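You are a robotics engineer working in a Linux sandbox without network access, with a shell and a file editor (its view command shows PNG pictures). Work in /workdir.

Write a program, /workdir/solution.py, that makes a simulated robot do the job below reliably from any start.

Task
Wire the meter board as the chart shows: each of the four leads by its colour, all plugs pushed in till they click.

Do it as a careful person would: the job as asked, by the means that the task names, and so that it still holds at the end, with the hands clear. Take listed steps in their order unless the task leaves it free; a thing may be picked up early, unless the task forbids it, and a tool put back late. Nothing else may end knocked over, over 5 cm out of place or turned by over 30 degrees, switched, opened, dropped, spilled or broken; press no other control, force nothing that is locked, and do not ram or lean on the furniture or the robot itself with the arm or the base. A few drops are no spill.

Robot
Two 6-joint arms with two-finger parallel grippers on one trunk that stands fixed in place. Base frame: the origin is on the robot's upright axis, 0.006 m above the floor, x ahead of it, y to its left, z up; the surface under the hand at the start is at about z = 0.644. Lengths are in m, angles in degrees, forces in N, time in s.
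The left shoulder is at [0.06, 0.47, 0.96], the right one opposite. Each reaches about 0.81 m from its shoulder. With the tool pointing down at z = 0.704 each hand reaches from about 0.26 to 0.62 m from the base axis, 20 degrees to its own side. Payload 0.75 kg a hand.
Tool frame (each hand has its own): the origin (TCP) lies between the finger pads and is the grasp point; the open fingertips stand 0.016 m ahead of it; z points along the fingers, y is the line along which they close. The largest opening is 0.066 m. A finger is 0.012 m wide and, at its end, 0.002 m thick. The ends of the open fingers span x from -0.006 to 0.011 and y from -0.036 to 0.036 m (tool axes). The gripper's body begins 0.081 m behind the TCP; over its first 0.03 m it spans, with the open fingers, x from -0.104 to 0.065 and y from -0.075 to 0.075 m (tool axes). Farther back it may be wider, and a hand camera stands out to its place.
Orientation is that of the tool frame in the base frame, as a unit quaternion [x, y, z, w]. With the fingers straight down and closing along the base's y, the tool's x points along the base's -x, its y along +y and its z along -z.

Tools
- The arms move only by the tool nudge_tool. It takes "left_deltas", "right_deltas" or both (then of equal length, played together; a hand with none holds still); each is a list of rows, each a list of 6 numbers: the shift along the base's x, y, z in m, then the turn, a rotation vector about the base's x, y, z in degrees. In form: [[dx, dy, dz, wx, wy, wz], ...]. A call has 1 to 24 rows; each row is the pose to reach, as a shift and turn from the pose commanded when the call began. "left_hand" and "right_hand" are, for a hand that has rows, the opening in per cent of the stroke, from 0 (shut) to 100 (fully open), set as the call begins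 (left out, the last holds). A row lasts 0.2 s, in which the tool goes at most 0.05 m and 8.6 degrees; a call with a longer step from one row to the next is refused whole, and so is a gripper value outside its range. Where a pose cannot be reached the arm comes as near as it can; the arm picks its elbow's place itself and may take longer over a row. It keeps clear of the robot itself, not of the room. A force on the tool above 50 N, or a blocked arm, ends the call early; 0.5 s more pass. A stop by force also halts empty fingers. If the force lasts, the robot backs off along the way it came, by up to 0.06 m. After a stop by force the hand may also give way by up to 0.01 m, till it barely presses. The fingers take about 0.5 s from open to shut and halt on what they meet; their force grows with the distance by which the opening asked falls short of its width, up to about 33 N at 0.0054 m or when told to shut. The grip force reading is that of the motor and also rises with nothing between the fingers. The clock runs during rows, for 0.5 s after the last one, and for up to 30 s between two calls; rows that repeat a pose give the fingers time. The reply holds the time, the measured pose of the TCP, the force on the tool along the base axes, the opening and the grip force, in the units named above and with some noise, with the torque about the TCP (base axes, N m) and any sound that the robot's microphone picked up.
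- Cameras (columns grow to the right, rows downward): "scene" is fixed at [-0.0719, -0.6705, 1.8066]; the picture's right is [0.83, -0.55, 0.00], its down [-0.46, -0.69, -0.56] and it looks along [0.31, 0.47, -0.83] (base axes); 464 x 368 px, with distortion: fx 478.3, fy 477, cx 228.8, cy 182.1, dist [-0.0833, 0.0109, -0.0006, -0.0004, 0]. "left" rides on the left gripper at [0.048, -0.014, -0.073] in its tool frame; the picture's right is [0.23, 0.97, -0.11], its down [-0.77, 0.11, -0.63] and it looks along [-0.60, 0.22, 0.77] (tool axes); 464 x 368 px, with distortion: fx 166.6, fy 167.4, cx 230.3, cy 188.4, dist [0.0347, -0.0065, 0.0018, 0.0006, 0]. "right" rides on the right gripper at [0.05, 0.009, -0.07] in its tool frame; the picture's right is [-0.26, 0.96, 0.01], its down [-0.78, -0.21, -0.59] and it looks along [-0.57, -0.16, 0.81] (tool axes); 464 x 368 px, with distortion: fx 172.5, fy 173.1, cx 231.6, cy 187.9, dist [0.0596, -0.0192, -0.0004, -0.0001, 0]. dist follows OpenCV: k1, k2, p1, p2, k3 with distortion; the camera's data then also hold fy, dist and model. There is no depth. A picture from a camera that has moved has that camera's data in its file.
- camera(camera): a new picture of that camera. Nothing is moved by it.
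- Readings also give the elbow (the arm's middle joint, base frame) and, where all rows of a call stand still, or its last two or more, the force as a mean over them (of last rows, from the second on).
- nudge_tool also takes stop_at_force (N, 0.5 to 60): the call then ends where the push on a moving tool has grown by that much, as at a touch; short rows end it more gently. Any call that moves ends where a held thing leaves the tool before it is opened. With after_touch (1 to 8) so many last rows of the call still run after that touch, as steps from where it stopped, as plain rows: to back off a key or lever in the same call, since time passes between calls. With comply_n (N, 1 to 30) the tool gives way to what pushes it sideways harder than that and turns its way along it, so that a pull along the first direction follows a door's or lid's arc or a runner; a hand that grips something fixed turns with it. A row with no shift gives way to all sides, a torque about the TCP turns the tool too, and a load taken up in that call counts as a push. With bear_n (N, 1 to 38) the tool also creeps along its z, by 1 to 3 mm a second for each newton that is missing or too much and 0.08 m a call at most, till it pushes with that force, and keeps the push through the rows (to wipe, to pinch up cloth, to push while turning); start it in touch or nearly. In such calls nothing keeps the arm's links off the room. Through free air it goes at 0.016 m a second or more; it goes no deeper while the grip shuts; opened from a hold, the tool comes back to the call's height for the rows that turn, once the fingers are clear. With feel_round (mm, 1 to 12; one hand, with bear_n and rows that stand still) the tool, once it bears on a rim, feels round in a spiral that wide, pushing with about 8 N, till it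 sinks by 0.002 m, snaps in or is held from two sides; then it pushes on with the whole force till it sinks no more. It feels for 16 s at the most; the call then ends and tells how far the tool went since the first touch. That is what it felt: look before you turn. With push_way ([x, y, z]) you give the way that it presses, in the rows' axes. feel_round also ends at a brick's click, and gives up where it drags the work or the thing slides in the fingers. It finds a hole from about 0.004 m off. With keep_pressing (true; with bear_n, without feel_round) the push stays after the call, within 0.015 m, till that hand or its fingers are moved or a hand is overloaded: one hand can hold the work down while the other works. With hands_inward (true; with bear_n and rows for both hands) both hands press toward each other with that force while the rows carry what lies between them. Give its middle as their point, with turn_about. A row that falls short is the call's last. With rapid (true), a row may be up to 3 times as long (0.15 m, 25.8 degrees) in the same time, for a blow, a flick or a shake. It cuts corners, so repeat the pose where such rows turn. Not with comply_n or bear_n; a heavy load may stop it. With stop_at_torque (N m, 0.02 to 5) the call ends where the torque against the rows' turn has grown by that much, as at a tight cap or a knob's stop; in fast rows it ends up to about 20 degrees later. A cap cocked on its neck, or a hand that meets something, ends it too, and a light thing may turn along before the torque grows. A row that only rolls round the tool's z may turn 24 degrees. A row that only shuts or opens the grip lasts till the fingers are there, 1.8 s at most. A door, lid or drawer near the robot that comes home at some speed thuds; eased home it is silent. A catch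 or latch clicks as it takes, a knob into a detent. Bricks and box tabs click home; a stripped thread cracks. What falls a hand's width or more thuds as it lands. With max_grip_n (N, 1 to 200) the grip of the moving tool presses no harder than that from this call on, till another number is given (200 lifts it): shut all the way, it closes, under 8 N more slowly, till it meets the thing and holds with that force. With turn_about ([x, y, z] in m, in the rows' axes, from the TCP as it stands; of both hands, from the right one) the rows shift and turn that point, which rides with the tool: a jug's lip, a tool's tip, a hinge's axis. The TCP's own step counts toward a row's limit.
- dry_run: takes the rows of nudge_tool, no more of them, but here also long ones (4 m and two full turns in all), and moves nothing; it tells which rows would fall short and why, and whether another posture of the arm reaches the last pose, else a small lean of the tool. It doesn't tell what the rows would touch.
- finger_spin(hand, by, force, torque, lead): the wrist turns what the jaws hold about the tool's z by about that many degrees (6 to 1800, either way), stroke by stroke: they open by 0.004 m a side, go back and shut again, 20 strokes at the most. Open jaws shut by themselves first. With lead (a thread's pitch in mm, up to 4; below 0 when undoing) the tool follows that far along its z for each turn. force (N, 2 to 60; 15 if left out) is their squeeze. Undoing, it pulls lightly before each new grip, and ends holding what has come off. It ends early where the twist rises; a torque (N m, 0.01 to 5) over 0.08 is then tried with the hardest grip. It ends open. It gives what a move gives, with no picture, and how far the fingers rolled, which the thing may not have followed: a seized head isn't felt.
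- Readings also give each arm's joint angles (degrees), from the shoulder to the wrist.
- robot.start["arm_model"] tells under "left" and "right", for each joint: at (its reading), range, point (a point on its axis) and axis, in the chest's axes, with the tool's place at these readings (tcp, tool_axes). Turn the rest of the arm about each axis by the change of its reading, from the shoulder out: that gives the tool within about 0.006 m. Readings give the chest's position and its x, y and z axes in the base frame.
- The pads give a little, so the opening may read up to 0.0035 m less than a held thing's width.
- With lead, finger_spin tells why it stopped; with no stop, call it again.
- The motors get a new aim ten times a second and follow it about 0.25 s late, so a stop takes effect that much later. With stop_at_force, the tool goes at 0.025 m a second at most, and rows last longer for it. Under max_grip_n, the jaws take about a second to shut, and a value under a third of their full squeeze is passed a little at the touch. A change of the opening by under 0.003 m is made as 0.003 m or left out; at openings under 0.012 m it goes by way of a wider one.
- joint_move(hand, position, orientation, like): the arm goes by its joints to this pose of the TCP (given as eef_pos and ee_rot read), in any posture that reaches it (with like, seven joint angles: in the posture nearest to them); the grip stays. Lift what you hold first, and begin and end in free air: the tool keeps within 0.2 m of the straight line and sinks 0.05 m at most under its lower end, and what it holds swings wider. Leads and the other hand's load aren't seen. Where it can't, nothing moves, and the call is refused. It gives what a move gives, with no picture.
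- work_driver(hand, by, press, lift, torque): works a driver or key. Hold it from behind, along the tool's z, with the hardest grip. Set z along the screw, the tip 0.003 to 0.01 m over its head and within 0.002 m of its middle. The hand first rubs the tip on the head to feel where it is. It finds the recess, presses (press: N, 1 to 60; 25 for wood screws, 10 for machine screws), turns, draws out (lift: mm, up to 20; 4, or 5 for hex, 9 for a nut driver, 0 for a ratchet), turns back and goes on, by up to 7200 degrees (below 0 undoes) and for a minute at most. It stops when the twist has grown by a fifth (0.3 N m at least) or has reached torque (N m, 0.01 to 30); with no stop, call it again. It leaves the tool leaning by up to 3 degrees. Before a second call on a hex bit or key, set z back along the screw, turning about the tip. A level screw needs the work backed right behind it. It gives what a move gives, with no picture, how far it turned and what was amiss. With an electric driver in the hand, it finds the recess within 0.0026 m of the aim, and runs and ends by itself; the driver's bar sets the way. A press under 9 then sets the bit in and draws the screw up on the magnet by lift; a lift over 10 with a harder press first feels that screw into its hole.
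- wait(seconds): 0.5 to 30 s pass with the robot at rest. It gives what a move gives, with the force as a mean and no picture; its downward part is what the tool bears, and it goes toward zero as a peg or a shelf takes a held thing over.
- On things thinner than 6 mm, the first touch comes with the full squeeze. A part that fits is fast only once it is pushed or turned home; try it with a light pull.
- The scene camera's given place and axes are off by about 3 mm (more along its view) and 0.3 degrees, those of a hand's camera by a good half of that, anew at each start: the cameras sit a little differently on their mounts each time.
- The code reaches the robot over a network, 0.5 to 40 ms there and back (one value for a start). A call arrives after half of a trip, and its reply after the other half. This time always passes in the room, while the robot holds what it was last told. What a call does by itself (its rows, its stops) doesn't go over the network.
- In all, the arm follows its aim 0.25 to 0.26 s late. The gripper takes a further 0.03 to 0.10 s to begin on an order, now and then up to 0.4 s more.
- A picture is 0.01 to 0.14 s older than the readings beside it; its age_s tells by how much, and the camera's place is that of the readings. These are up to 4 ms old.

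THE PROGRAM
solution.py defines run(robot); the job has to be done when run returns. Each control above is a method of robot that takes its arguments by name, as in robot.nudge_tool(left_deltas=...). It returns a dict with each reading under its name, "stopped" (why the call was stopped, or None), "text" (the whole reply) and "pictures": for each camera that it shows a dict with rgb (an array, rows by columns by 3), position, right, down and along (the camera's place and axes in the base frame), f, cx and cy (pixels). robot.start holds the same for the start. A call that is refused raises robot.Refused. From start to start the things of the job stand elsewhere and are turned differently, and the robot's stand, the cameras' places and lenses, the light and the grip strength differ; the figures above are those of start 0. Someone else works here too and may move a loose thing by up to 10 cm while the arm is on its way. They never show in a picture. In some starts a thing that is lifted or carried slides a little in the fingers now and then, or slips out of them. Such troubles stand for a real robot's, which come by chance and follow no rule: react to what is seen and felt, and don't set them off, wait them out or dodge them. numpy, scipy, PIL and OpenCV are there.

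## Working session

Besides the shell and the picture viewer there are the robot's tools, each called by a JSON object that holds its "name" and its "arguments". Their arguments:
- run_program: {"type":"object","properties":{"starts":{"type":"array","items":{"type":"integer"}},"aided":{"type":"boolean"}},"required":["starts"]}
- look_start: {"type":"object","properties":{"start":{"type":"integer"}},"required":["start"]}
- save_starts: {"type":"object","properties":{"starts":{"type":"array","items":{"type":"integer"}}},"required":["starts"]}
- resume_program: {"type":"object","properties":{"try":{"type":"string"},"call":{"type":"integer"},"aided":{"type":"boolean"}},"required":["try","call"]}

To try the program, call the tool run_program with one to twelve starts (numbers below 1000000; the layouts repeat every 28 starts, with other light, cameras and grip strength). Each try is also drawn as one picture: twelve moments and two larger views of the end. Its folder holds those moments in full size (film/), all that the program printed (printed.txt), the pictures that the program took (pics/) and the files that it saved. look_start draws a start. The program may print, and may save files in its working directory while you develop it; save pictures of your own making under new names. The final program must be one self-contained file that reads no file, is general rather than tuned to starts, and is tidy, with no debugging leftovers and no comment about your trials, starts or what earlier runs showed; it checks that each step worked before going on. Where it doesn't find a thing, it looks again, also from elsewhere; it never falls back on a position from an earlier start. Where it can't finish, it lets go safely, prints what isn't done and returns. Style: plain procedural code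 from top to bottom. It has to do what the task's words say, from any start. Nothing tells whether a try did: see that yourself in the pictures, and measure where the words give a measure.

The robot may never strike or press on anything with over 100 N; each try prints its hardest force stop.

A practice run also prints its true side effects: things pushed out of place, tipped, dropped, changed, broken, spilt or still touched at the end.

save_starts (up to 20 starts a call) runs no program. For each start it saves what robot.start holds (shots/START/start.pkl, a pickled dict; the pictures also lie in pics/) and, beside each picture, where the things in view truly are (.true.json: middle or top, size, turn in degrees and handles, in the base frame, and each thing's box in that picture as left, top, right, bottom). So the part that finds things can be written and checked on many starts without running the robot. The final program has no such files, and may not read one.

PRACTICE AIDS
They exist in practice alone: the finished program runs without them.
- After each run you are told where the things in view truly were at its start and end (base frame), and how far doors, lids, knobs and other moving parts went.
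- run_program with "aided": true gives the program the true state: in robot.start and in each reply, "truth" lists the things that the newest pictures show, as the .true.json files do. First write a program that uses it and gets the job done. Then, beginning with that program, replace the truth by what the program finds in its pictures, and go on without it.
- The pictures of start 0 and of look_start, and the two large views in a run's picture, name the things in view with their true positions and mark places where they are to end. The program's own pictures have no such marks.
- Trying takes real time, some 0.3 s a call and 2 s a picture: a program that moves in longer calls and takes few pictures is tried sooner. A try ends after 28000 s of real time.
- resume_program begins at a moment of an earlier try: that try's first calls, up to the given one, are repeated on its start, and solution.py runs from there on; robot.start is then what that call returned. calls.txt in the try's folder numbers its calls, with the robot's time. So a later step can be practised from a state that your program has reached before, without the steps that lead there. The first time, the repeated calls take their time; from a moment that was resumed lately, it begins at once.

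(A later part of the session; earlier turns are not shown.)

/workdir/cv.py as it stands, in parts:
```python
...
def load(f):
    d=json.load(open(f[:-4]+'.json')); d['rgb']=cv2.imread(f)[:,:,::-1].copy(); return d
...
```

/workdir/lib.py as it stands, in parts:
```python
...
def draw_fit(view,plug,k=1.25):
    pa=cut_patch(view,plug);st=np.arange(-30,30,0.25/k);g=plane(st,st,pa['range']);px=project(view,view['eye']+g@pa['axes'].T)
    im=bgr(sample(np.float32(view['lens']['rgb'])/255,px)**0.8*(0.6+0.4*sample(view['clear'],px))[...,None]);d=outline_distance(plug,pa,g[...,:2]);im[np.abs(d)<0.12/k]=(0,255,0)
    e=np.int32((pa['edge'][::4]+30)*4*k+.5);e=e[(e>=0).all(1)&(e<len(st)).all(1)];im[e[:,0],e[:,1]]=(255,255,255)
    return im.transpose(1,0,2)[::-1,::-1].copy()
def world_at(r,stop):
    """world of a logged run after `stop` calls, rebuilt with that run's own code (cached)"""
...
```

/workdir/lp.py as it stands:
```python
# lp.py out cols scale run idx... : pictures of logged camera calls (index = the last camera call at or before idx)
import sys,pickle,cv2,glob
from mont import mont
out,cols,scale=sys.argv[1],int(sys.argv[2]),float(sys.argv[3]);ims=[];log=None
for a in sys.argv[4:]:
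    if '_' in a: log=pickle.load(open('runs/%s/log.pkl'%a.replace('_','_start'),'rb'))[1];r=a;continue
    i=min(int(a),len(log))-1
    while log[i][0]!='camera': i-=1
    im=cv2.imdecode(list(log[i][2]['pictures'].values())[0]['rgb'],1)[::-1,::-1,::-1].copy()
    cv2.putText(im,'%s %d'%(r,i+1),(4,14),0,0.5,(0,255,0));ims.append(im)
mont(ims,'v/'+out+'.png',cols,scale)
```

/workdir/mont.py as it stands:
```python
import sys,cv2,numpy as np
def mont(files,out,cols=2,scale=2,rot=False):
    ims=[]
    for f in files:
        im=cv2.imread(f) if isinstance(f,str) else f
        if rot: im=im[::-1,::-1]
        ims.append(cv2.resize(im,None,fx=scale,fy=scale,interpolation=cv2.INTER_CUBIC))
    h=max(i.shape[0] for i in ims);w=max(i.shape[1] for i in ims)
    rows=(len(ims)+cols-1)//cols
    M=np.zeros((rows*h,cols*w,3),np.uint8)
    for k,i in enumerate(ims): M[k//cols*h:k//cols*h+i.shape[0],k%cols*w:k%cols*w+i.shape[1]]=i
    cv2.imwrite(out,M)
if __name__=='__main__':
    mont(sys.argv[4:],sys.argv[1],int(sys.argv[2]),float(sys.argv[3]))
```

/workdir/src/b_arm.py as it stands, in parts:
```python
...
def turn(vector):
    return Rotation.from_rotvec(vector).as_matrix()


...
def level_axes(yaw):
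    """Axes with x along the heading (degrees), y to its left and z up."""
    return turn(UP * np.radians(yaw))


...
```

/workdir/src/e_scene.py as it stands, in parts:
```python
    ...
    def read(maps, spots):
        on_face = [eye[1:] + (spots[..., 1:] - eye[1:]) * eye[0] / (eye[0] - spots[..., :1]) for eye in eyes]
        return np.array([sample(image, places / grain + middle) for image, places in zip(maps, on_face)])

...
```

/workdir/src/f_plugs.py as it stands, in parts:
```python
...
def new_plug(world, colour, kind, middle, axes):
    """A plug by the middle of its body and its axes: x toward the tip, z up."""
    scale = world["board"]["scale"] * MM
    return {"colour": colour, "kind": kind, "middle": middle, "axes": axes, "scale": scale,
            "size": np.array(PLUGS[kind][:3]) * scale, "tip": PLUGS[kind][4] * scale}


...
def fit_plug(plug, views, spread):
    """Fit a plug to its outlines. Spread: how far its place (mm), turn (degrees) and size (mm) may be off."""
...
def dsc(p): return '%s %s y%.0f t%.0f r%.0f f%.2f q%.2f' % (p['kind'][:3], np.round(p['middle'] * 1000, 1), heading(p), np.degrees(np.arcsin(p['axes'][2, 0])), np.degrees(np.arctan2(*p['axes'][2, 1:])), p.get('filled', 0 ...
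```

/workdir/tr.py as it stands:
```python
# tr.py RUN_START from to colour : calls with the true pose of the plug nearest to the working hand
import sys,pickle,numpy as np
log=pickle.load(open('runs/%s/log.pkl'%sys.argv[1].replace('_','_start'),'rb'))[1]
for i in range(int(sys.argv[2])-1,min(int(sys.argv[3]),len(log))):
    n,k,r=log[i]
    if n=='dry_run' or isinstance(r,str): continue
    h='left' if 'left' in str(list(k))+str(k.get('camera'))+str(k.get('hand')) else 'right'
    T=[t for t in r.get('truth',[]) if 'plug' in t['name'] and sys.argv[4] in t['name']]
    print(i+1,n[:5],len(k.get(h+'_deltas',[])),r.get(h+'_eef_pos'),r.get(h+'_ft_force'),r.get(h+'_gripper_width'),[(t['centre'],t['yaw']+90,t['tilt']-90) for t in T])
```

View /workdir/runs/013_start15/film.png

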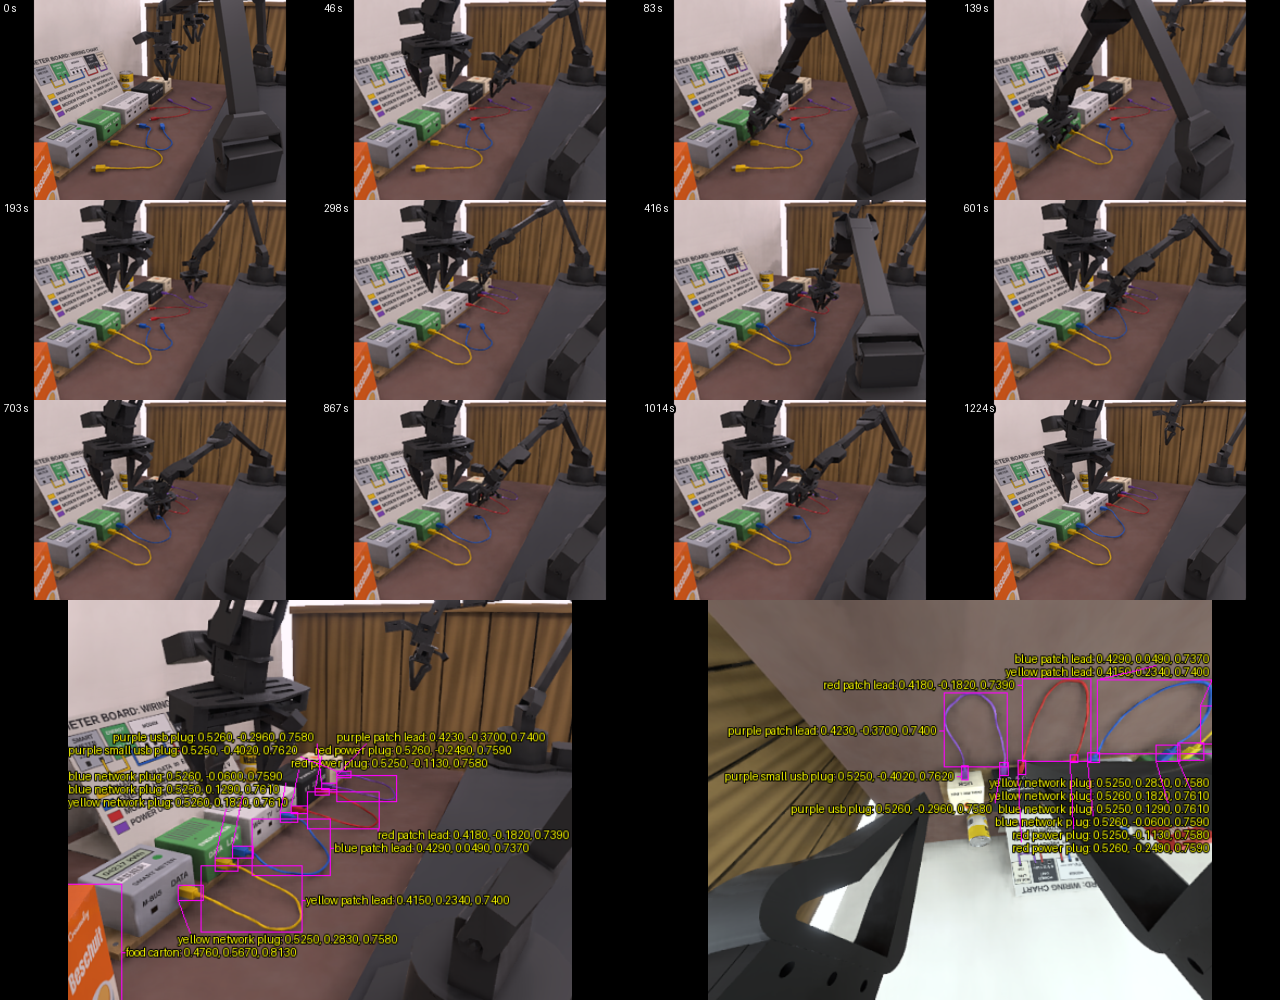

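```bash
cd /workdir && python3 lp.py a 4 0.8 013_15 350 367 389 412 447 457 469 530 537 1118 1128 1140 >/dev/null; python3 - <<'E'
import pickle
log=pickle.load(open('runs/013_start15/log.pkl','rb'))[1]
for i in (349,388,411,456,1117):
    for j in range(i-3,i+3):
        if log[j][0]=='camera':
            print(j,[t for t in log[j][2].get('truth',[]) if 'blue net' in t['name']])
E
python3 tr.py 013_15 354 368 blue; grep -n "shut\|SEATED" runs/013_start15/out.txt | tail -16 | cut -c1-150
```

```text
346 [{'name': 'blue network plug', 'centre': [0.525, 0.13, 0.762], 'size': [0.017, 0.015, 0.054], 'yaw': -89.0, 'tilt': 89, 'foot_top_z': [0.754, 0.769]}, {'name': 'blue network plug', 'centre': [0.403, 0.013, 0.727], 'size': [0.017, 0.015, 0.054], 'yaw': -156.0, 'tilt': 90, 'foot_top_z': [0.72, 0.735]}]
349 [{'name': 'blue network plug', 'centre': [0.525, 0.13, 0.762], 'size': [0.017, 0.015, 0.054], 'yaw': -89.0, 'tilt': 89, 'foot_top_z': [0.754, 0.769]}, {'name': 'blue network plug', 'centre': [0.403, 0.013, 0.727], 'size': [0.017, 0.015, 0.054], 'yaw': -156.0, 'tilt': 90, 'foot_top_z': [0.72, 0.735]}]
385 [{'name': 'blue network plug', 'centre': [0.525, 0.13, 0.761], 'size': [0.017, 0.015, 0.054], 'yaw': -90.0, 'tilt': 90, 'foot_top_z': [0.753, 0.769]}, {'name': 'blue network plug', 'centre': [0.256, 0.356, 0.73], 'size': [0.017, 0.015, 0.054], 'yaw': 118.0, 'tilt': 90, 'foot_top_z': [0.72, 0.741]}]
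388 [{'name': 'blue network plug', 'centre': [0.525, 0.13, 0.761], 'size': [0.017, 0.015, 0.054], 'yaw': -90.0, 'tilt': 90, 'foot_top_z': [0.753, 0.769]}, {'name': 'blue network plug', 'centre': [0.256, 0.356, 0.73], 'size': [0.017, 0.015, 0.054], 'yaw': 118.0, 'tilt': 90, 'foot_top_z': [0.72, 0.741]}]
408 [{'name': 'blue network plug', 'centre': [0.525, 0.129, 0.761], 'size': [0.017, 0.015, 0.054], 'yaw': -88.0, 'tilt': 90, 'foot_top_z': [0.753, 0.769]}, {'name': 'blue network plug', 'centre': [0.38, -0.055, 0.733], 'size': [0.017, 0.015, 0.054], 'yaw': -148.0, 'tilt': 73, 'foot_top_z': [0.716, 0.75]}]
411 [{'name': 'blue network plug', 'centre': [0.525, 0.129, 0.761], 'size': [0.017, 0.015, 0.054], 'yaw': -88.0, 'tilt': 90, 'foot_top_z': [0.753, 0.769]}, {'name': 'blue network plug', 'centre': [0.38, -0.055, 0.733], 'size': [0.017, 0.015, 0.054], 'yaw': -148.0, 'tilt': 73, 'foot_top_z': [0.716, 0.75]}]
456 [{'name': 'blue network plug', 'centre': [0.525, 0.129, 0.761], 'size': [0.017, 0.015, 0.054], 'yaw': -88.0, 'tilt': 90, 'foot_top_z': [0.753, 0.769]}, {'name': 'blue network plug', 'centre': [0.497, -0.06, 0.765], 'size': [0.017, 0.015, 0.054], 'yaw': -93.0, 'tilt': 77, 'foot_top_z': [0.75, 0.779]}]
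1114 [{'name': 'blue network plug', 'centre': [0.525, 0.129, 0.761], 'size': [0.017, 0.015, 0.054], 'yaw': -87.0, 'tilt': 90, 'foot_top_z': [0.753, 0.769]}, {'name': 'blue network plug', 'centre': [0.456, -0.056, 0.732], 'size': [0.017, 0.015, 0.054], 'yaw': -119.0, 'tilt': 73, 'foot_top_z': [0.716, 0.748]}]
354 nudge 1 [0.3992, 0.0125, 0.7381] [1.0, -2.9, -1.2] 0.0326 [([0.525, 0.13, 0.762], 1.0, -1), ([0.403, 0.013, 0.727], -66.0, 0)]
355 nudge 4 [0.3992, 0.0127, 0.738] [-1.0, 0.7, -0.7] 0.0156 [([0.525, 0.13, 0.762], 1.0, -1), ([0.403, 0.013, 0.727], -66.0, 0)]
356 nudge 3 [0.399, 0.0139, 0.7682] [6.6, -7.2, -4.8] 0.0156 [([0.525, 0.13, 0.762], 1.0, -1), ([0.403, 0.015, 0.758], -66.0, 0)]
358 nudge 8 [0.3642, -0.066, 0.7614] [-4.8, 11.0, 2.6] 0.0156 [([0.525, 0.13, 0.761], 1.0, -1), ([0.37, -0.062, 0.751], -25.0, 0)]
359 nudge 4 [0.3636, -0.0657, 0.7391] [-4.4, 10.7, 2.8] 0.0156 [([0.525, 0.129, 0.761], 1.0, -1), ([0.37, -0.062, 0.729], -25.0, 0)]
360 nudge 1 [0.3636, -0.0661, 0.7392] [2.4, -4.6, -1.9] 0.0156 [([0.525, 0.129, 0.761], 2.0, -1), ([0.37, -0.062, 0.729], -25.0, 0)]
361 nudge 4 [0.3634, -0.0661, 0.7392] [2.1, -4.8, 0.6] 0.0308 [([0.525, 0.129, 0.761], 2.0, -1), ([0.367, -0.062, 0.727], -63.0, 0)]
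362 nudge 6 [0.3513, -0.0656, 0.796] [6.7, -12.3, -4.3] 0.0309 [([0.525, 0.129, 0.761], 2.0, 0), ([0.355, -0.061, 0.784], -64.0, 0)]
364 nudge 16 [0.3322, 0.4023, 1.0263] [1.0, -1.4, -4.6] 0.0303 [([0.525, 0.13, 0.761], 0.0, 0), ([0.256, 0.355, 0.731], 206.0, -1)]
366 nudge 13 [0.3556, -0.0561, 0.863] [-6.3, -10.7, -0.4] 0.0656 [([0.525, 0.13, 0.761], 0.0, 0), ([0.256, 0.356, 0.73], 208.0, 0)]
367 camer 0 None None None [([0.525, 0.13, 0.761], 0.0, 0), ([0.256, 0.356, 0.73], 208.0, 0)]
150:[355]    shut 15.57 network False net [398.9  15.  727.6] y-66 t-1 r2 f1.00 q0.90 [ 2.15  0.39 11.72]
161:[392]    shut 13.86 network True net [253.1 356.2 732.1] y-153 t-0 r77 f0.99 q0.78 [-0.91 -2.05 10.28]
168:[415]    shut 18.23 network False net [375.9 -55.9 728.7] y-52 t-4 r12 f0.96 q0.51 [ 1.59 -1.77 10.79]
177:[434]    shut 17.76 network False net [377.4 -55.7 726.5] y-52 t-3 r10 f0.94 q0.44 [ 0.52 -0.4  14.71]
185:[452]    shut 17.38 network False net [375.9 -54.6 727.8] y-54 t-4 r9 f0.98 q0.67 [ 2.14 -1.78 11.8 ]
245:[530]    shut 17.09 network False net [457.  -54.5 726.4] y-24 t-6 r8 f0.98 q0.68 [ 1.93 -0.57 12.62]
290:[592]    shut 17.09 network False net [453.7 -55.5 726.1] y-25 t-5 r8 f0.98 q0.68 [ 2.01 -0.79 12.57]
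336:[673]    shut 16.9 network False net [452.3 -54.  726.6] y-25 t-3 r5 f0.97 q0.60 [ 0.47 -0.89 11.97]
380:[734]    shut 16.9 network False net [457.2 -55.3 724.8] y-26 t-5 r8 f0.96 q0.54 [ 1.8  -0.47 15.32]
425:[796]    shut 17.19 network False net [451.  -54.3 725.9] y-25 t-4 r8 f0.95 q0.53 [ 1.85 -1.71 14.94]
466:[853]    shut 16.71 network False net [450.6 -55.6 728. ] y-26 t-3 r5 f0.99 q0.70 [ 1.77 -0.15  9.79]
527:[931]    shut 17.19 network False net [456.7 -54.9 725.8] y-24 t-4 r7 f0.99 q0.70 [ 2.29  0.31 12.69]
573:[994]    shut 16.71 network False net [453.8 -53.2 725.8] y-26 t-4 r7 f0.99 q0.77 [ 1.46 -0.99 12.94]
618:[1056]    shut 15.95 network False net [455.3 -54.1 726.5] y-25 t-5 r7 f0.96 q0.54 [ 1.58 -4.31 17.55]
665:[1120]    shut 16.71 network False net [455.6 -59.1 725.6] y-27 t-5 r8 f0.96 q0.56 [-0.51 -1.95 17.04]
692:[1148] SEATED MODEM LAN right 42 [ 7.   -0.57 -0.07]
```

View /workdir/v/a.png

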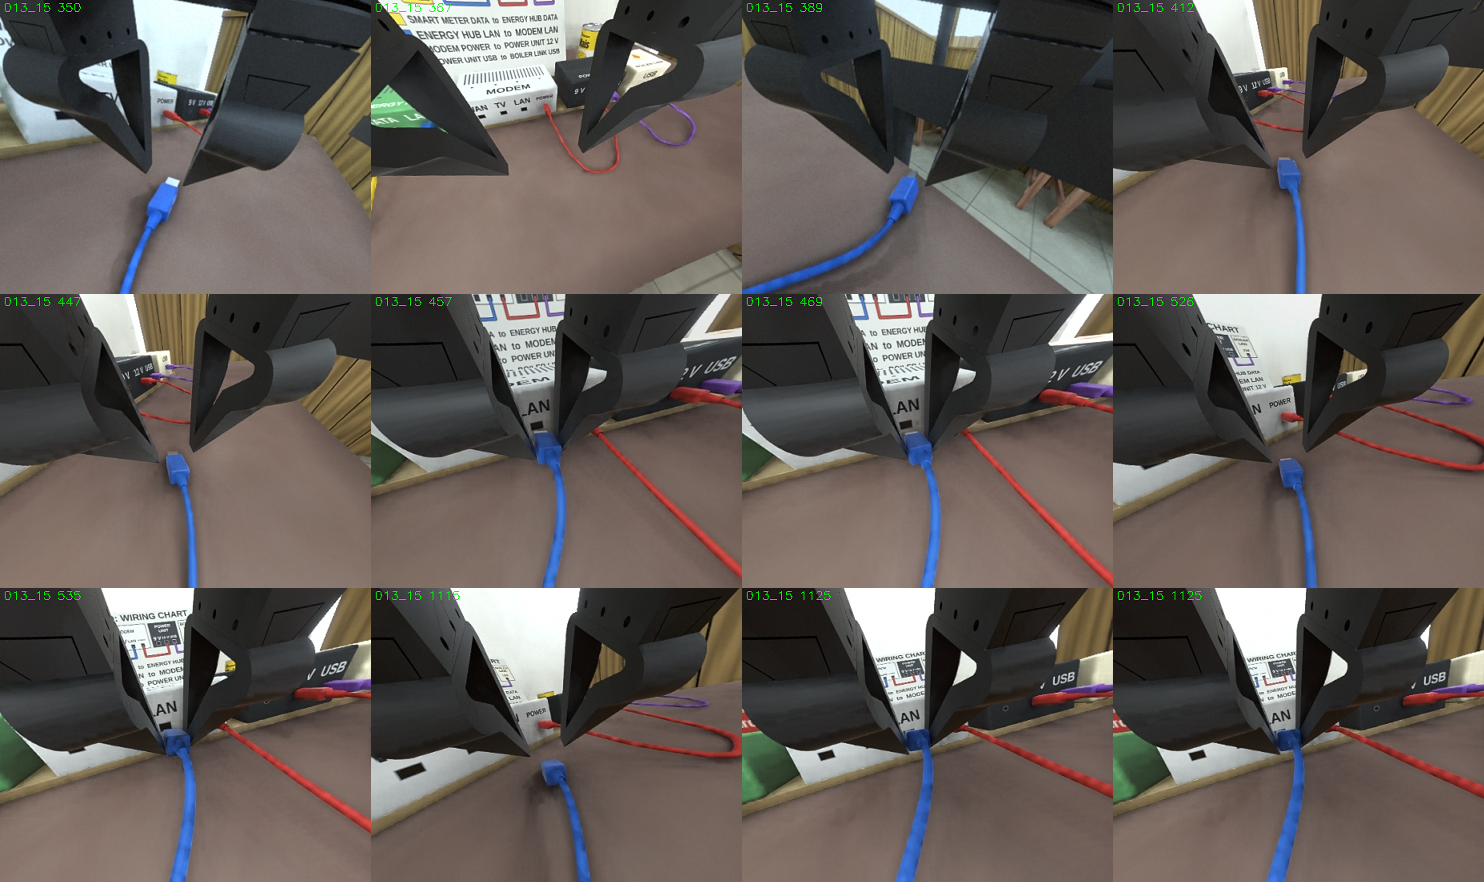

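```bash
cd /workdir && awk -F'[][]' '$2>=220 && $2<=326' runs/013_start23/out.txt | grep -v "dry_run" | cut -c1-200 | head -90; python3 tr.py 013_23 231 326 "small" | awk 'NR%3==0' | cut -c1-150
```

```text
[221]    found purple ['sma [ 319.5 -312.3  669.6] y-81 t-0 r2 f0.99 q0.88']
[222] PLAN purple sma [ 319.5 -312.3  669.6] y-81 t-0 r2 f0.99 q0.88 right 7 BOILER LINK USB -0.18
[225]    close sma [ 319.5 -310.8  669.4] y-82 t0 r0 f0.99 q0.87 [25.12 13.23 10.56] False
[228]    close sma [ 319.6 -310.5  670.9] y-82 t0 r1 f0.99 q0.93 [24.65 12.89 10.56] False
[228]    grip 0.0 0 [8. 8.]
[230]    down [ 0.75  0.66 -0.55] [-4.3 -2.7  4.5]
[231]    shut 12.66 small usb False sma [ 319.5 -310.4  671.1] y-82 t0 r-1 f0.99 q0.93 [-4.76 -2.1  11.85]
[236]    held sma [ 443.5 -407.5  697.5] y-5 t-0 r-0 f0.98 q0.80 [ 0.1   0.18 -0.6 ] [-0.21  0.24 -0.21] [-0.    0.07 -0.04]
[237]       near [0.  0.4] [-4.25 -0.32  0.06] [0.16 0.17]
[238]     touch 0 [-4.54 -0.08 -1.52] [-19.4  -1.1  10.8]
[239]       push 4.0 [-4.59 -0.09 -1.53] [-15.   -0.1   6.2] False
[240]       push 8.0 [-4.52 -0.16 -1.61] [-21.    1.2   7. ] False
[241]       push 12.0 [-4.52 -0.07 -1.5 ] [-18.7   3.4   4.3] False
[243]    held sma [ 446.8 -407.7  697.6] y-5 t-2 r-0 f0.98 q0.79 [ 0.56 -0.11  0.11] [ 0.38 -0.08  0.32] [-0.01  0.05 -0.  ]
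[244]       near [0.2 2.6] [-4.06  0.5   3.64] [ 0.01 -0.35]
[245]     touch 1 [-2.59  0.44  2.94] [-15.9  -0.3  11.7]
[246]       push 4.0 [-2.56  0.48  2.99] [-15.4   0.8   6.6] False
[247]       push 8.0 [-2.51  0.47  2.91] [-18.9   2.1   9.6] False
[248]       push 12.0 [-2.19  0.64  2.95] [-12.7   3.9   4.3] False
[250]    held sma [ 446.4 -407.1  700.9] y-6 t-1 r-0 f0.98 q0.73 [ 0.3  -0.05  0.17] [ 0.26 -0.05  0.22] [-0. -0. -0.]
[251]       near [0.2 1.4] [-4.04 -0.24  0.29] [0.23 0.21]
[252]     touch 2 [-3.86 -0.28 -0.01] [-17.4  -0.2   8.5]
[253]       push 4.0 [-3.9  -0.32  0.01] [-17.5   0.2   9.4] False
[254]       push 8.0 [-3.82 -0.33 -0.16] [-24.1   0.4  10.4] False
[255]       push 12.0 [-3.74 -0.33 -0.2 ] [-25.8   1.4  10.7] False
[257]    held sma [ 446.4 -406.8  698. ] y-6 t-1 r-1 f0.98 q0.71 [-0.06  0.13 -0.25] [-0.15  0.15 -0.15] [-0.    0.01 -0.  ]
[258]       near [0.4 1.8] [-4.35  1.03  2.02] [-0.09  0.1 ]
[259]     touch 3 [-1.92  1.15  1.55] [-17.    0.3  10.6]
[260]       push 4.0 [-1.89  1.16  1.5 ] [-17.3  -0.2   8.6] False
[261]       push 8.0 [-1.26  1.04  1.74] [-18.8  -0.1   7.8] False
[262]       push 12.0 [-0.96  0.97  1.71] [-21.3   2.3   8. ] False
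[264]    held sma [ 446.5 -406.2  700.5] y-5 t-1 r-1 f0.98 q0.74 [-0.1  -0.19 -0.11] [-0.13 -0.18 -0.08] [-0.    0.06  0.03]
[265]       near [-0.6  2. ] [-4.31 -0.68  0.17] [-0.05  1.01]
[266]       near [-0.6  2. ] [-4.25 -0.67  3.18] [-0.01  0.42]
[267]     touch 4 [-3.74 -0.3   0.22] [-19.9   0.1  10.8]
[268]       push 4.0 [-3.8  -0.27  0.2 ] [-17.6   1.2   8.5] False
[269]       push 8.0 [-3.72 -0.32  0.13] [-20.3   1.8   9.8] False
[270]       push 12.0 [-3.66 -0.22  0.09] [-23.1   1.9   7.9] False
[272]    held sma [ 445.8 -407.9  699.6] y-6 t-1 r-0 f0.98 q0.71 [0.59 0.21 0.91] [0.59 0.21 0.91] [ 0.   -0.22 -0.05]
[273]       near [-0.8  3.2] [-3.32 -0.83  3.43] [-0.    0.31]
[274]     touch 5 [-2.92 -0.83  1.96] [-17.8   0.6  10.7]
[275]       push 4.0 [-2.87 -0.79  1.74] [-18.1   0.5   7.7] False
[276]       push 8.0 [-2.84 -0.78  1.69] [-23.2   0.9   9.1] False
[277]       push 12.0 [-2.84 -0.74  1.69] [-12.4   4.5   2.2] False
[278]       push 16.0 [-2.85 -0.76  1.78] [-15.1   4.7   0.7] False
[279]       push 20.0 [-2.76 -0.65  1.68] [-17.3   4.5   0. ] False
[281]    wide sma [ 445.3 -408.9  701. ] y-6 t-1 r-0 f0.98 q0.67 | sma [ 444.5 -409.1  700.9] y-6 t7 r-1 f0.98 q0.79
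[281]    held sma [ 445.1 -409.3  700.2] y-6 t7 r-1 f0.98 q0.79 [-1.02 -0.39  0.51] [-0.38 -0.5  -0.25] [-0.   -8.66  0.05]
[290]    found purple ['sma [ 398.6 -405.1  669.8] y-37 t0 r2 f0.99 q0.88']
[291] PLAN purple sma [ 398.6 -405.1  669.8] y-37 t0 r2 f0.99 q0.88 right 12 BOILER LINK USB 0.12
[294]    close sma [ 397.4 -404.1  669.2] y-37 t-0 r-0 f0.99 q0.88 [25.15 13.09 10.57] False
[297]    close sma [ 397.1 -403.7  671.2] y-37 t0 r-1 f0.99 q0.93 [24.75 12.85 10.61] False
[297]    grip 0.0 0 [8. 8.]
[299]    down [ 0.16 -0.02 -0.71] [-4.2 -1.4  5. ]
[300]    shut 12.66 small usb False sma [ 397.  -403.6  671.4] y-38 t0 r-1 f0.99 q0.93 [-1.54 -0.95 11.84]
[305]    held sma [ 443.7 -407.6  696.8] y-6 t-1 r-0 f0.98 q0.77 [ 0.27 -0.08 -0.06] [ 0.11 -0.06  0.11] [-0.01  0.08  0.02]
[306]       near [0.  0.4] [-4.53 -0.04 -0.77] [0.02 0.58]
[307]     touch 0 [-4.51  0.06 -2.62] [-18.4  -0.3  10.2]
[308]       push 4.0 [-4.55  0.05 -2.82] [-14.8   0.3   8.5] False
[309]       push 8.0 [-4.46  0.04 -3.07] [-17.2  -0.7   9.1] False
[310]       push 12.0 [-4.47  0.05 -3.17] [-10.1   2.9   5.1] False
[312]    held sma [ 445.1 -406.9  695. ] y-6 t-2 r-1 f0.98 q0.72 [ 0.   -0.05 -0.3 ] [-0.15 -0.03 -0.13] [-0.    0.09  0.02]
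[313]       near [0.4 2.2] [-4.74  0.49  1.7 ] [-0.03  0.83]
[314]     touch 1 [-4.59  0.54  0.03] [-16.3   1.1   8. ]
[315]       push 4.0 [-4.63  0.58  0.05] [-14.9   0.1   6.4] False
[316]       push 8.0 [-4.42  0.6  -0.04] [-23.8  -0.3  11.2] False
[317]       push 12.0 [-4.38  0.68 -0.09] [-27.6  -1.    9.8] False
[319]    held sma [ 445.1 -405.6  698.5] y-5 t-2 r-1 f0.98 q0.72 [-0.1   0.06 -0.38] [-0.24  0.08 -0.23] [-0.01  0.03  0.01]
[320]       near [0.4 2.8] [-4.88  0.7   3.85] [-0.18  0.31]
[321]     touch 2 [-2.51  0.98  2.63] [-19.5   0.1  14.6]
[322]       push 4.0 [-2.56  1.05  2.44] [-18.   -0.1  10.2] False
[323]       push 8.0 [-2.45  1.08  2.32] [-23.6  -0.7  13.4] False
[324]       push 12.0 [-0.79  1.06  2.49] [-17.6  -0.9   7. ] False
[325] >> nudge_tool ['heard: snap']
[325]       push 13.5 [1.1  0.94 2.5 ] [-26.1  -0.4   9.5] True
[325] SEATED BOILER LINK USB right 12 [-4.96  0.94  2.5 ]
234 nudge 22 [0.431, -0.406, 0.7074] [-4.5, -0.4, 4.6] 0.011 [([0.436, -0.404, 0.694], -6.0, -1)]
237 nudge 4 [0.4508, -0.4073, 0.7092] [-10.2, -1.2, 4.2] 0.011 [([0.456, -0.405, 0.696], -6.0, -1)]
240 nudge 1 [0.4508, -0.4071, 0.708] [-21.0, 1.2, 7.0] 0.011 [([0.456, -0.405, 0.695], -6.0, -1)]
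243 camer 0 None None None [([0.447, -0.405, 0.695], -6.0, -1)]
246 nudge 1 [0.4523, -0.4064, 0.712] [-15.4, 0.8, 6.6] 0.011 [([0.457, -0.404, 0.699], -6.0, 2)]
249 nudge 3 [0.4415, -0.4059, 0.7117] [7.5, 1.1, -4.7] 0.011 [([0.447, -0.404, 0.699], -6.0, 2)]
252 nudge 4 [0.4506, -0.4071, 0.7087] [-17.4, -0.2, 8.5] 0.011 [([0.456, -0.405, 0.696], -6.0, 2)]
255 nudge 1 [0.4508, -0.407, 0.7087] [-25.8, 1.4, 10.7] 0.011 [([0.456, -0.405, 0.696], -6.0, 2)]
258 nudge 5 [0.4503, -0.406, 0.7107] [-9.3, -0.6, 6.4] 0.011 [([0.455, -0.404, 0.698], -5.0, 5)]
261 nudge 1 [0.4535, -0.4061, 0.7107] [-18.8, -0.1, 7.8] 0.011 [([0.458, -0.404, 0.698], -5.0, 5)]
264 camer 0 None None None [([0.447, -0.403, 0.698], -5.0, 3)]
267 nudge 4 [0.4511, -0.407, 0.7093] [-19.9, 0.1, 10.8] 0.011 [([0.456, -0.405, 0.697], -6.0, 7)]
270 nudge 1 [0.4513, -0.4068, 0.7094] [-23.1, 1.9, 7.9] 0.011 [([0.456, -0.405, 0.697], -6.0, 6)]
273 nudge 5 [0.4507, -0.4079, 0.7112] [-12.2, -0.2, 5.8] 0.011 [([0.456, -0.406, 0.699], -6.0, 8)]
276 nudge 1 [0.4514, -0.4076, 0.71] [-23.2, 0.9, 9.1] 0.011 [([0.456, -0.406, 0.698], -6.0, 10)]
279 nudge 1 [0.4515, -0.4075, 0.71] [-17.3, 4.5, 0.0] 0.011 [([0.456, -0.406, 0.698], -6.0, 10)]
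283 nudge 4 [0.3947, -0.4019, 0.7039] [-2.3, -1.6, 3.7] 0.011 [([0.399, -0.399, 0.692], -6.0, 12)]
286 nudge 4 [0.3924, -0.4021, 0.6828] [1.6, 1.6, -1.5] 0.0262 [([0.398, -0.4, 0.669], -38.0, 0)]
290 camer 0 None None None [([0.398, -0.4, 0.669], -38.0, 0)]
296 nudge 4 [0.3952, -0.4027, 0.7131] [-4.1, 0.2, 4.6] 0.03 [([0.398, -0.4, 0.669], -38.0, 0)]
299 nudge 6 [0.394, -0.4014, 0.6827] [-4.2, -1.4, 5.0] 0.027 [([0.398, -0.4, 0.669], -38.0, 0)]
303 nudge 10 [0.4325, -0.4078, 0.7084] [-4.6, -1.5, 4.2] 0.011 [([0.436, -0.405, 0.695], -6.0, 0)]
306 nudge 4 [0.4524, -0.4077, 0.7082] [-9.9, 0.5, 3.6] 0.011 [([0.456, -0.405, 0.695], -5.0, -1)]
309 nudge 1 [0.4527, -0.4074, 0.7063] [-17.2, -0.7, 9.1] 0.011 [([0.456, -0.405, 0.693], -6.0, -2)]
312 camer 0 None None None [([0.446, -0.404, 0.693], -6.0, -2)]
315 nudge 1 [0.4526, -0.4068, 0.7094] [-14.9, 0.1, 6.4] 0.011 [([0.456, -0.404, 0.696], -6.0, -1)]
318 nudge 3 [0.4432, -0.4052, 0.71] [7.1, 0.8, -5.6] 0.011 [([0.446, -0.403, 0.696], -6.0, -1)]
321 nudge 4 [0.4549, -0.4068, 0.712] [-19.5, 0.1, 14.6] 0.011 [([0.458, -0.404, 0.699], -6.0, 1)]
324 nudge 1 [0.4567, -0.4068, 0.712] [-17.6, -0.9, 7.0] 0.011 [([0.46, -0.404, 0.699], -6.0, 2)]
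```

```bash
cd /workdir && grep "socket" runs/013_start23/out.txt | cut -c1-150; cat > so.py <<'E'
import glob,re,sys,numpy as np
np.set_printoptions(precision=2,suppress=True,linewidth=200)
S={"SMART METER DATA":60,"ENERGY HUB DATA":155,"ENERGY HUB LAN":205,"MODEM LAN":385,"MODEM POWER":435,"POWER UNIT 12 V":565,"POWER UNIT USB":610,"BOILER LINK USB":710}
rows=[]
for r in sys.argv[1:]:
  for d in glob.glob(f'runs/{r}_start*'):
    L=open(d+'/out.txt').read().splitlines()
    m={}
    for l in L:
        g=re.match(r'\[\d+\] socket (.*?) \[(.*?)\] (\d+)',l)
        if g and g[1] not in m: m[g[1]]=np.array(g[2].split(),float)
    if len(m)<8: continue
    t=np.array([S[k] for k in m]);v=np.array(list(m.values()))
    a,b=np.polyfit(t,v,1);res=dict(zip(m,v-np.outer(t,a)-b))
    for l in L:
        g=re.match(r'\[\d+\] SEATED (.*?) (left|right) (\d+) \[(.*?)\]',l)
        if g and (g[2]=='left')==(S[g[1]]<300): rows.append((S[g[1]],*res[g[1]],*np.array(g[4].split(),float)))
R=np.array(rows)
for s in sorted(set(R[:,0])):
    A=R[R[:,0]==s];print(s,len(A),'res',A[:,1:4].mean(0),A[:,1:4].std(0),'seat',A[:,4:].mean(0),A[:,4:].std(0),'corr x',np.corrcoef(A[:,1],A[:,4])[0,1].round(2),'xz',np.corrcoef(A[:,1],A[:,6])[0,1].round(2),'zz',np.corrcoef(A[:,3],A[:,6])[0,1].round(2))
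print(R[R[:,0]==710][:,1:][np.argsort(R[R[:,0]==710][:,1])])
E
python3 so.py 011 012 013
```

```text
[104] socket SMART METER DATA [ 0.3   0.8  -1.95] 2 2 [0.98 0.   0.97 0.   0.  ]
[104] socket ENERGY HUB DATA [ 0.    0.25 -0.8 ] 4 4 [0.96 0.   0.   0.91 0.95 0.95]
[104] socket ENERGY HUB LAN [ 0.7  -0.15 -1.1 ] 3 3 [0.96 0.   0.   0.   0.94 0.96]
[104] socket MODEM LAN [ 1.25 -0.62 -2.4 ] 4 4 [ 0.98  0.    0.98  0.98 -0.    0.97]
[104] socket MODEM POWER [ 0.85 -0.55 -2.  ] 6 6 [0.97 0.98 0.   0.95 0.98 0.98]
[104] socket POWER UNIT 12 V [ 2.  -1.2 -3.4] 4 4 [0.81 0.   0.83 0.79 0.   0.68]
[104] socket POWER UNIT USB [ 1.85 -1.45 -3.3 ] 5 5 [0.81 0.83 0.   0.88 0.83 0.79]
[104] socket BOILER LINK USB [ 5.95 -2.17 -6.25] 2 2 [0.96 0.   0.93 0.  ]
[114] socket SMART METER DATA [ 2.2   0.15 -0.25] 4 4 [0.98 0.97 0.   0.97 0.96 0.  ]
[120] socket SMART METER DATA [ 3.55  0.25 -1.25] 6 6 [0.98 0.97 0.95 0.   0.97 0.94]
60.0 28 res [ 0.07 -0.03  0.04] [0.71 0.24 1.15] seat [-1.25 -0.13  0.4 ] [1.02 0.37 0.73] corr x -0.17 xz 0.1 zz -0.27
155.0 28 res [ 0.21  0.06 -0.11] [0.48 0.23 1.2 ] seat [-1.6   0.03  0.71] [1.02 0.37 0.66] corr x -0.08 xz 0.16 zz -0.2
205.0 27 res [-0.   -0.01  0.03] [0.62 0.27 1.21] seat [-0.37  0.29  0.31] [1.26 0.45 0.67] corr x -0.42 xz 0.2 zz -0.19
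385.0 10 res [ 0.08  0.16 -0.34] [0.98 0.21 1.  ] seat [ 0.64 -0.31 -0.06] [2.49 0.38 0.61] corr x -0.46 xz 0.43 zz -0.31
435.0 23 res [ 0.12  0.14 -0.1 ] [1.05 0.22 0.83] seat [-1.53  0.06 -0.22] [1.13 0.44 0.61] corr x -0.3 xz 0.06 zz -0.1
565.0 26 res [0.2  0.11 0.23] [1.32 0.37 1.  ] seat [-1.09  0.19  0.07] [1.49 0.4  0.9 ] corr x -0.12 xz 0.27 zz 0.05
610.0 27 res [0.04 0.01 0.16] [1.34 0.31 0.88] seat [-1.76  0.47  0.48] [1.01 0.33 0.9 ] corr x -0.42 xz 0.3 zz 0.08
710.0 27 res [ 0.13 -0.02 -0.11] [1.87 0.37 1.75] seat [-1.85  0.55  0.93] [1.61 0.39 1.04] corr x 0.0 xz 0.05 zz 0.31
[[-3.62  0.14  3.03 -2.66  0.75  1.86]
 [-2.98 -0.12 -2.61 -3.66  1.34  1.27]
 [-2.52  0.19  1.71 -2.85  0.09  1.6 ]
 [-2.36 -0.1   1.03 -1.17  0.44 -0.11]
 [-1.25  0.01  0.2  -0.34  0.51  0.98]
 [-1.19 -0.02 -2.89 -1.67  0.42 -0.23]
 [-1.11  0.09 -1.34  0.79  0.92 -0.45]
 [-1.1  -0.24  1.61 -1.92  0.33  1.7 ]
 [-0.99  0.18 -0.48 -1.78  0.06  1.54]
 [-0.83 -0.11 -0.31 -3.84  0.42  1.65]
 [-0.71  1.62  0.45  1.86  0.05 -1.38]
 [-0.56 -0.25 -1.51 -3.05  0.9   1.08]
 [-0.29 -0.45  3.18 -4.21  0.83  2.07]
 [-0.2   0.24 -0.72 -1.41 -0.02  0.08]
 [ 0.33 -0.18  1.05 -1.92  0.84  1.14]
 [ 0.37 -0.39  2.6  -3.43  0.54  2.2 ]
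 [ 0.68  0.02  0.45 -1.75  0.45  1.04]
 [ 1.22 -0.04 -2.35  0.02  0.3  -0.44]
 [ 1.48  0.05  2.28 -0.74  0.38  1.44]
 [ 1.71 -0.11  0.4   0.86 -0.29 -0.8 ]
 [ 1.72 -0.03 -0.37 -1.81  1.18  1.31]
 [ 1.87 -0.05 -0.55 -1.8   0.37  1.33]
 [ 2.27 -0.1  -0.05 -0.64  0.73 -0.28]
 [ 2.28 -0.25 -1.63 -4.96  0.94  2.5 ]
 [ 2.72  0.02 -2.5  -2.47  0.49  0.23]
 [ 2.96 -0.05 -2.72 -1.58  0.71  1.22]
 [ 3.55 -0.5  -0.81 -3.86  1.18  2.61]]
```

```bash
cd /workdir && cat lib.py; cat t10.py | head -30
```

```text
import glob,os,sys,json,pickle,time
_D=os.path.dirname(os.path.abspath(__file__))
for _f in sorted(glob.glob(_D+'/src/[a-y]_*.py')): exec(compile(open(_f).read(),_f,'exec'))
np.set_printoptions(precision=2,suppress=True,linewidth=200)
from mont import mont
class Dummy:
    def __init__(s,n): s.start=pickle.load(open(f'{_D}/shots/{n}/start.pkl','rb'))
def loadpic(f):
    d=json.load(open(f[:-4]+'.json')); d['rgb']=cv2.imread(f)[:,:,::-1].copy()
    for k in('position','right','down','along','dist'): d[k]=np.array(d[k])
    return d
def viewof(arm,pic,width=0.066):
    axes=picture_axes(pic)@arm['mount_axes'].T
    arm['q']=solve(arm,pic['position']-axes@arm['mount'],axes,arm['at'],chain)[0];arm['width']=width
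    return make_view(arm,pic)
def bgr(im): return np.uint8(np.clip(im,0,1)*255)[...,::-1].copy() if im.ndim==3 else cv2.cvtColor(np.uint8(np.clip(im,0,1)*255),cv2.COLOR_GRAY2BGR)
EU=np.array([57.3]*10+[1000]*3+[57.3]*3)
class Done(BaseException): pass
def rundir(r): return glob.glob(f'{_D}/runs/{r.replace("_","_start") if "start" not in r else r}')[0]
class Replay:
    class Refused(Exception): pass
    def __init__(s,r,stop=None): s.start,s.log=pickle.load(open(rundir(r)+'/log.pkl','rb'));s.i=0;s.stop=stop or len(s.log)
    def __getattr__(s,n):
        if n.startswith('__'): raise AttributeError(n)
        def f(**k):
            while n!='dry_run' and s.i<s.stop and s.log[s.i][0]=='dry_run': s.i+=1
            if s.i>=s.stop: raise Done()
            if n=='dry_run' and s.log[s.i][0]!=n: return {'text':'every row is in reach'}
            m,kk,r=s.log[s.i];s.i+=1
            if m!=n: print('DIVERGED at',s.i,m,n);raise Done()
            if isinstance(r,str): raise s.Refused(r)
            r=dict(r)
            if r.get('pictures'): r['pictures']={c:dict(p,rgb=cv2.imdecode(p['rgb'],1)) for c,p in r['pictures'].items()}
            s.last=r;return r
        return f
VERB=[0]
def P(*a):
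    if VERB[0]: print(*a)
def replay(r,main='src/z_main.py',stop=None):
    exec(compile(open(f'{_D}/{main}').read(),main,'exec'),globals());rb=Replay(r,stop)
    try: run(rb)
    except Done: pass
    return W
def strip(W):
    for a in W['arms']: a['robot']=None
    return W
COL=dict(yellow=(1,1,0),blue=(0,.5,1),red=(1,0,0),purple=(.8,0,1))
def draw_fit(view,plug,k=1.25):
    pa=cut_patch(view,plug);st=np.arange(-30,30,0.25/k);g=plane(st,st,pa['range']);px=project(view,view['eye']+g@pa['axes'].T)
    im=bgr(sample(np.float32(view['lens']['rgb'])/255,px)**0.8*(0.6+0.4*sample(view['clear'],px))[...,None]);d=outline_distance(plug,pa,g[...,:2]);im[np.abs(d)<0.12/k]=(0,255,0)
    e=np.int32((pa['edge'][::4]+30)*4*k+.5);e=e[(e>=0).all(1)&(e<len(st)).all(1)];im[e[:,0],e[:,1]]=(255,255,255)
    return im.transpose(1,0,2)[::-1,::-1].copy()
def world_at(r,stop):
    """world of a logged run after `stop` calls, rebuilt with that run's own code (cached)"""
    f=f'{_D}/v/W_{r}_{stop}.pkl'
    if not os.path.exists(f):
        G={};src=open(rundir(r)+'/solution.py').read();exec(src[:src.index('import pickle, time')],G);G['P']=lambda *a:0
        lk=G['look'];L=[]
        def look(a): L.append(lk(a));del L[:-8];return L[-1]
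        G['look']=look
        try: G['run'](Replay(r,stop))
        except Done: pass
        W=strip(G['W']);W['last']=L;pickle.dump(W,open(f,'wb'))
    return pickle.load(open(f,'rb'))
from lib import *
R={};ims=[]
for s in(0,1,8,13):
    W=pickle.load(open(f'v/w{s}.pkl','rb'))
    for t,vs in W['pv']:
        if not vs: continue
        c,k=t['name'][:-5].split(' ',1);p=new_plug(W,c,k,np.array(t['centre']),level_axes(t['yaw']+90));t0=time.time()
        f=fit_plug(p,vs,np.array([4,4,3,5,3,12,1,.5,.5]))
        R.setdefault(k,[]).append(f"{s} {c} {f['size']/f['scale']} {(f['middle']-t['centre'])*1000} {(f['middle'][2]-W['table']-t['size'][1]/2)*1000:.1f} {t['yaw']+90} {dsc(f)[-25:]} L{t['size'][2]/f['scale']:.1f}")
        if c in('purple','red') or len(R[k])%3==0: ims+=[draw_fit(v,f) for v in vs]
for k in R: print(k);print('\n'.join(R[k][:8]))
mont(ims[:24],'v/a.png',6,1)
```

```bash
cd /workdir && cat > t11.py <<'E'
from lib import *
ims=[]
for stop,mid,yaw in((350,[.399,.015],-66),(412,[.376,-.056],-52),(447,[.376,-.055],-54)):
    W=world_at('013_15',stop);vs=W['last'][-3:]
    for n in (2,3):
      for tl in (0,-15):
        p=new_plug(W,'blue','network',np.r_[mid,W['table']+.007-tl*0.0003],level_axes(yaw)@turn([0,-np.radians(tl),0]))
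        f=fit_plug(p,vs[-n:],np.array([4,4,4,15,12,12,.3,.2,.2]));print(stop,n,tl,dsc(f))
    for v in vs:
        g=fit_plug(f,[v],np.array([4,4,4,15,12,12,.3,.2,.2]));print('   single',dsc(g));ims.append(draw_fit(v,g))
mont(ims,'v/a.png',3,1)
E
time python3 t11.py
```

```text
350 2 0 net [398.7  15.2 728. ] y-66 t-2 r2 f1.00 q0.89
350 2 -15 net [398.4  15.6 728.9] y-65 t-5 r5 f0.99 q0.87
350 3 0 net [398.9  15.  727.5] y-66 t-0 r2 f1.00 q0.92
350 3 -15 net [398.9  15.  727.6] y-66 t-0 r2 f1.00 q0.90
   single net [399.3  15.3 726.5] y-62 t-6 r9 f0.99 q0.92
   single net [398.8  14.8 727.3] y-66 t0 r1 f0.99 q0.88
   single net [399.   15.1 727.6] y-66 t-0 r2 f0.99 q0.87
412 2 0 net [375.3 -54.2 731.9] y-54 t-16 r13 f0.98 q0.66
412 2 -15 net [374.8 -53.3 733.1] y-54 t-17 r12 f0.98 q0.72
412 3 0 net [375.2 -53.9 732.3] y-54 t-17 r13 f0.99 q0.72
412 3 -15 net [375.1 -53.8 732.4] y-54 t-17 r13 f0.99 q0.73
   single net [375.4 -53.9 731.4] y-55 t-16 r12 f0.99 q0.74
   single net [374.7 -54.8 729.4] y-54 t-17 r14 f0.99 q0.88
   single net [375.5 -54.4 731.6] y-54 t-16 r14 f0.99 q0.90
447 2 0 net [375.  -52.4 731.8] y-55 t-16 r9 f0.99 q0.83
447 2 -15 net [374.9 -52.2 732.1] y-55 t-17 r10 f0.99 q0.83
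447 3 0 net [375.  -52.5 731.8] y-55 t-17 r9 f0.99 q0.80
447 3 -15 net [375.  -52.4 731.8] y-56 t-17 r9 f0.99 q0.81
   single net [375.  -52.5 731.7] y-57 t-14 r8 f0.99 q0.73
   single net [375.  -54.  728.5] y-55 t-16 r11 f0.99 q0.89
   single net [375.3 -53.  731. ] y-55 t-15 r10 f0.99 q0.90
real	2m34.014s
user	3m20.103s
sys	0m3.796s
```

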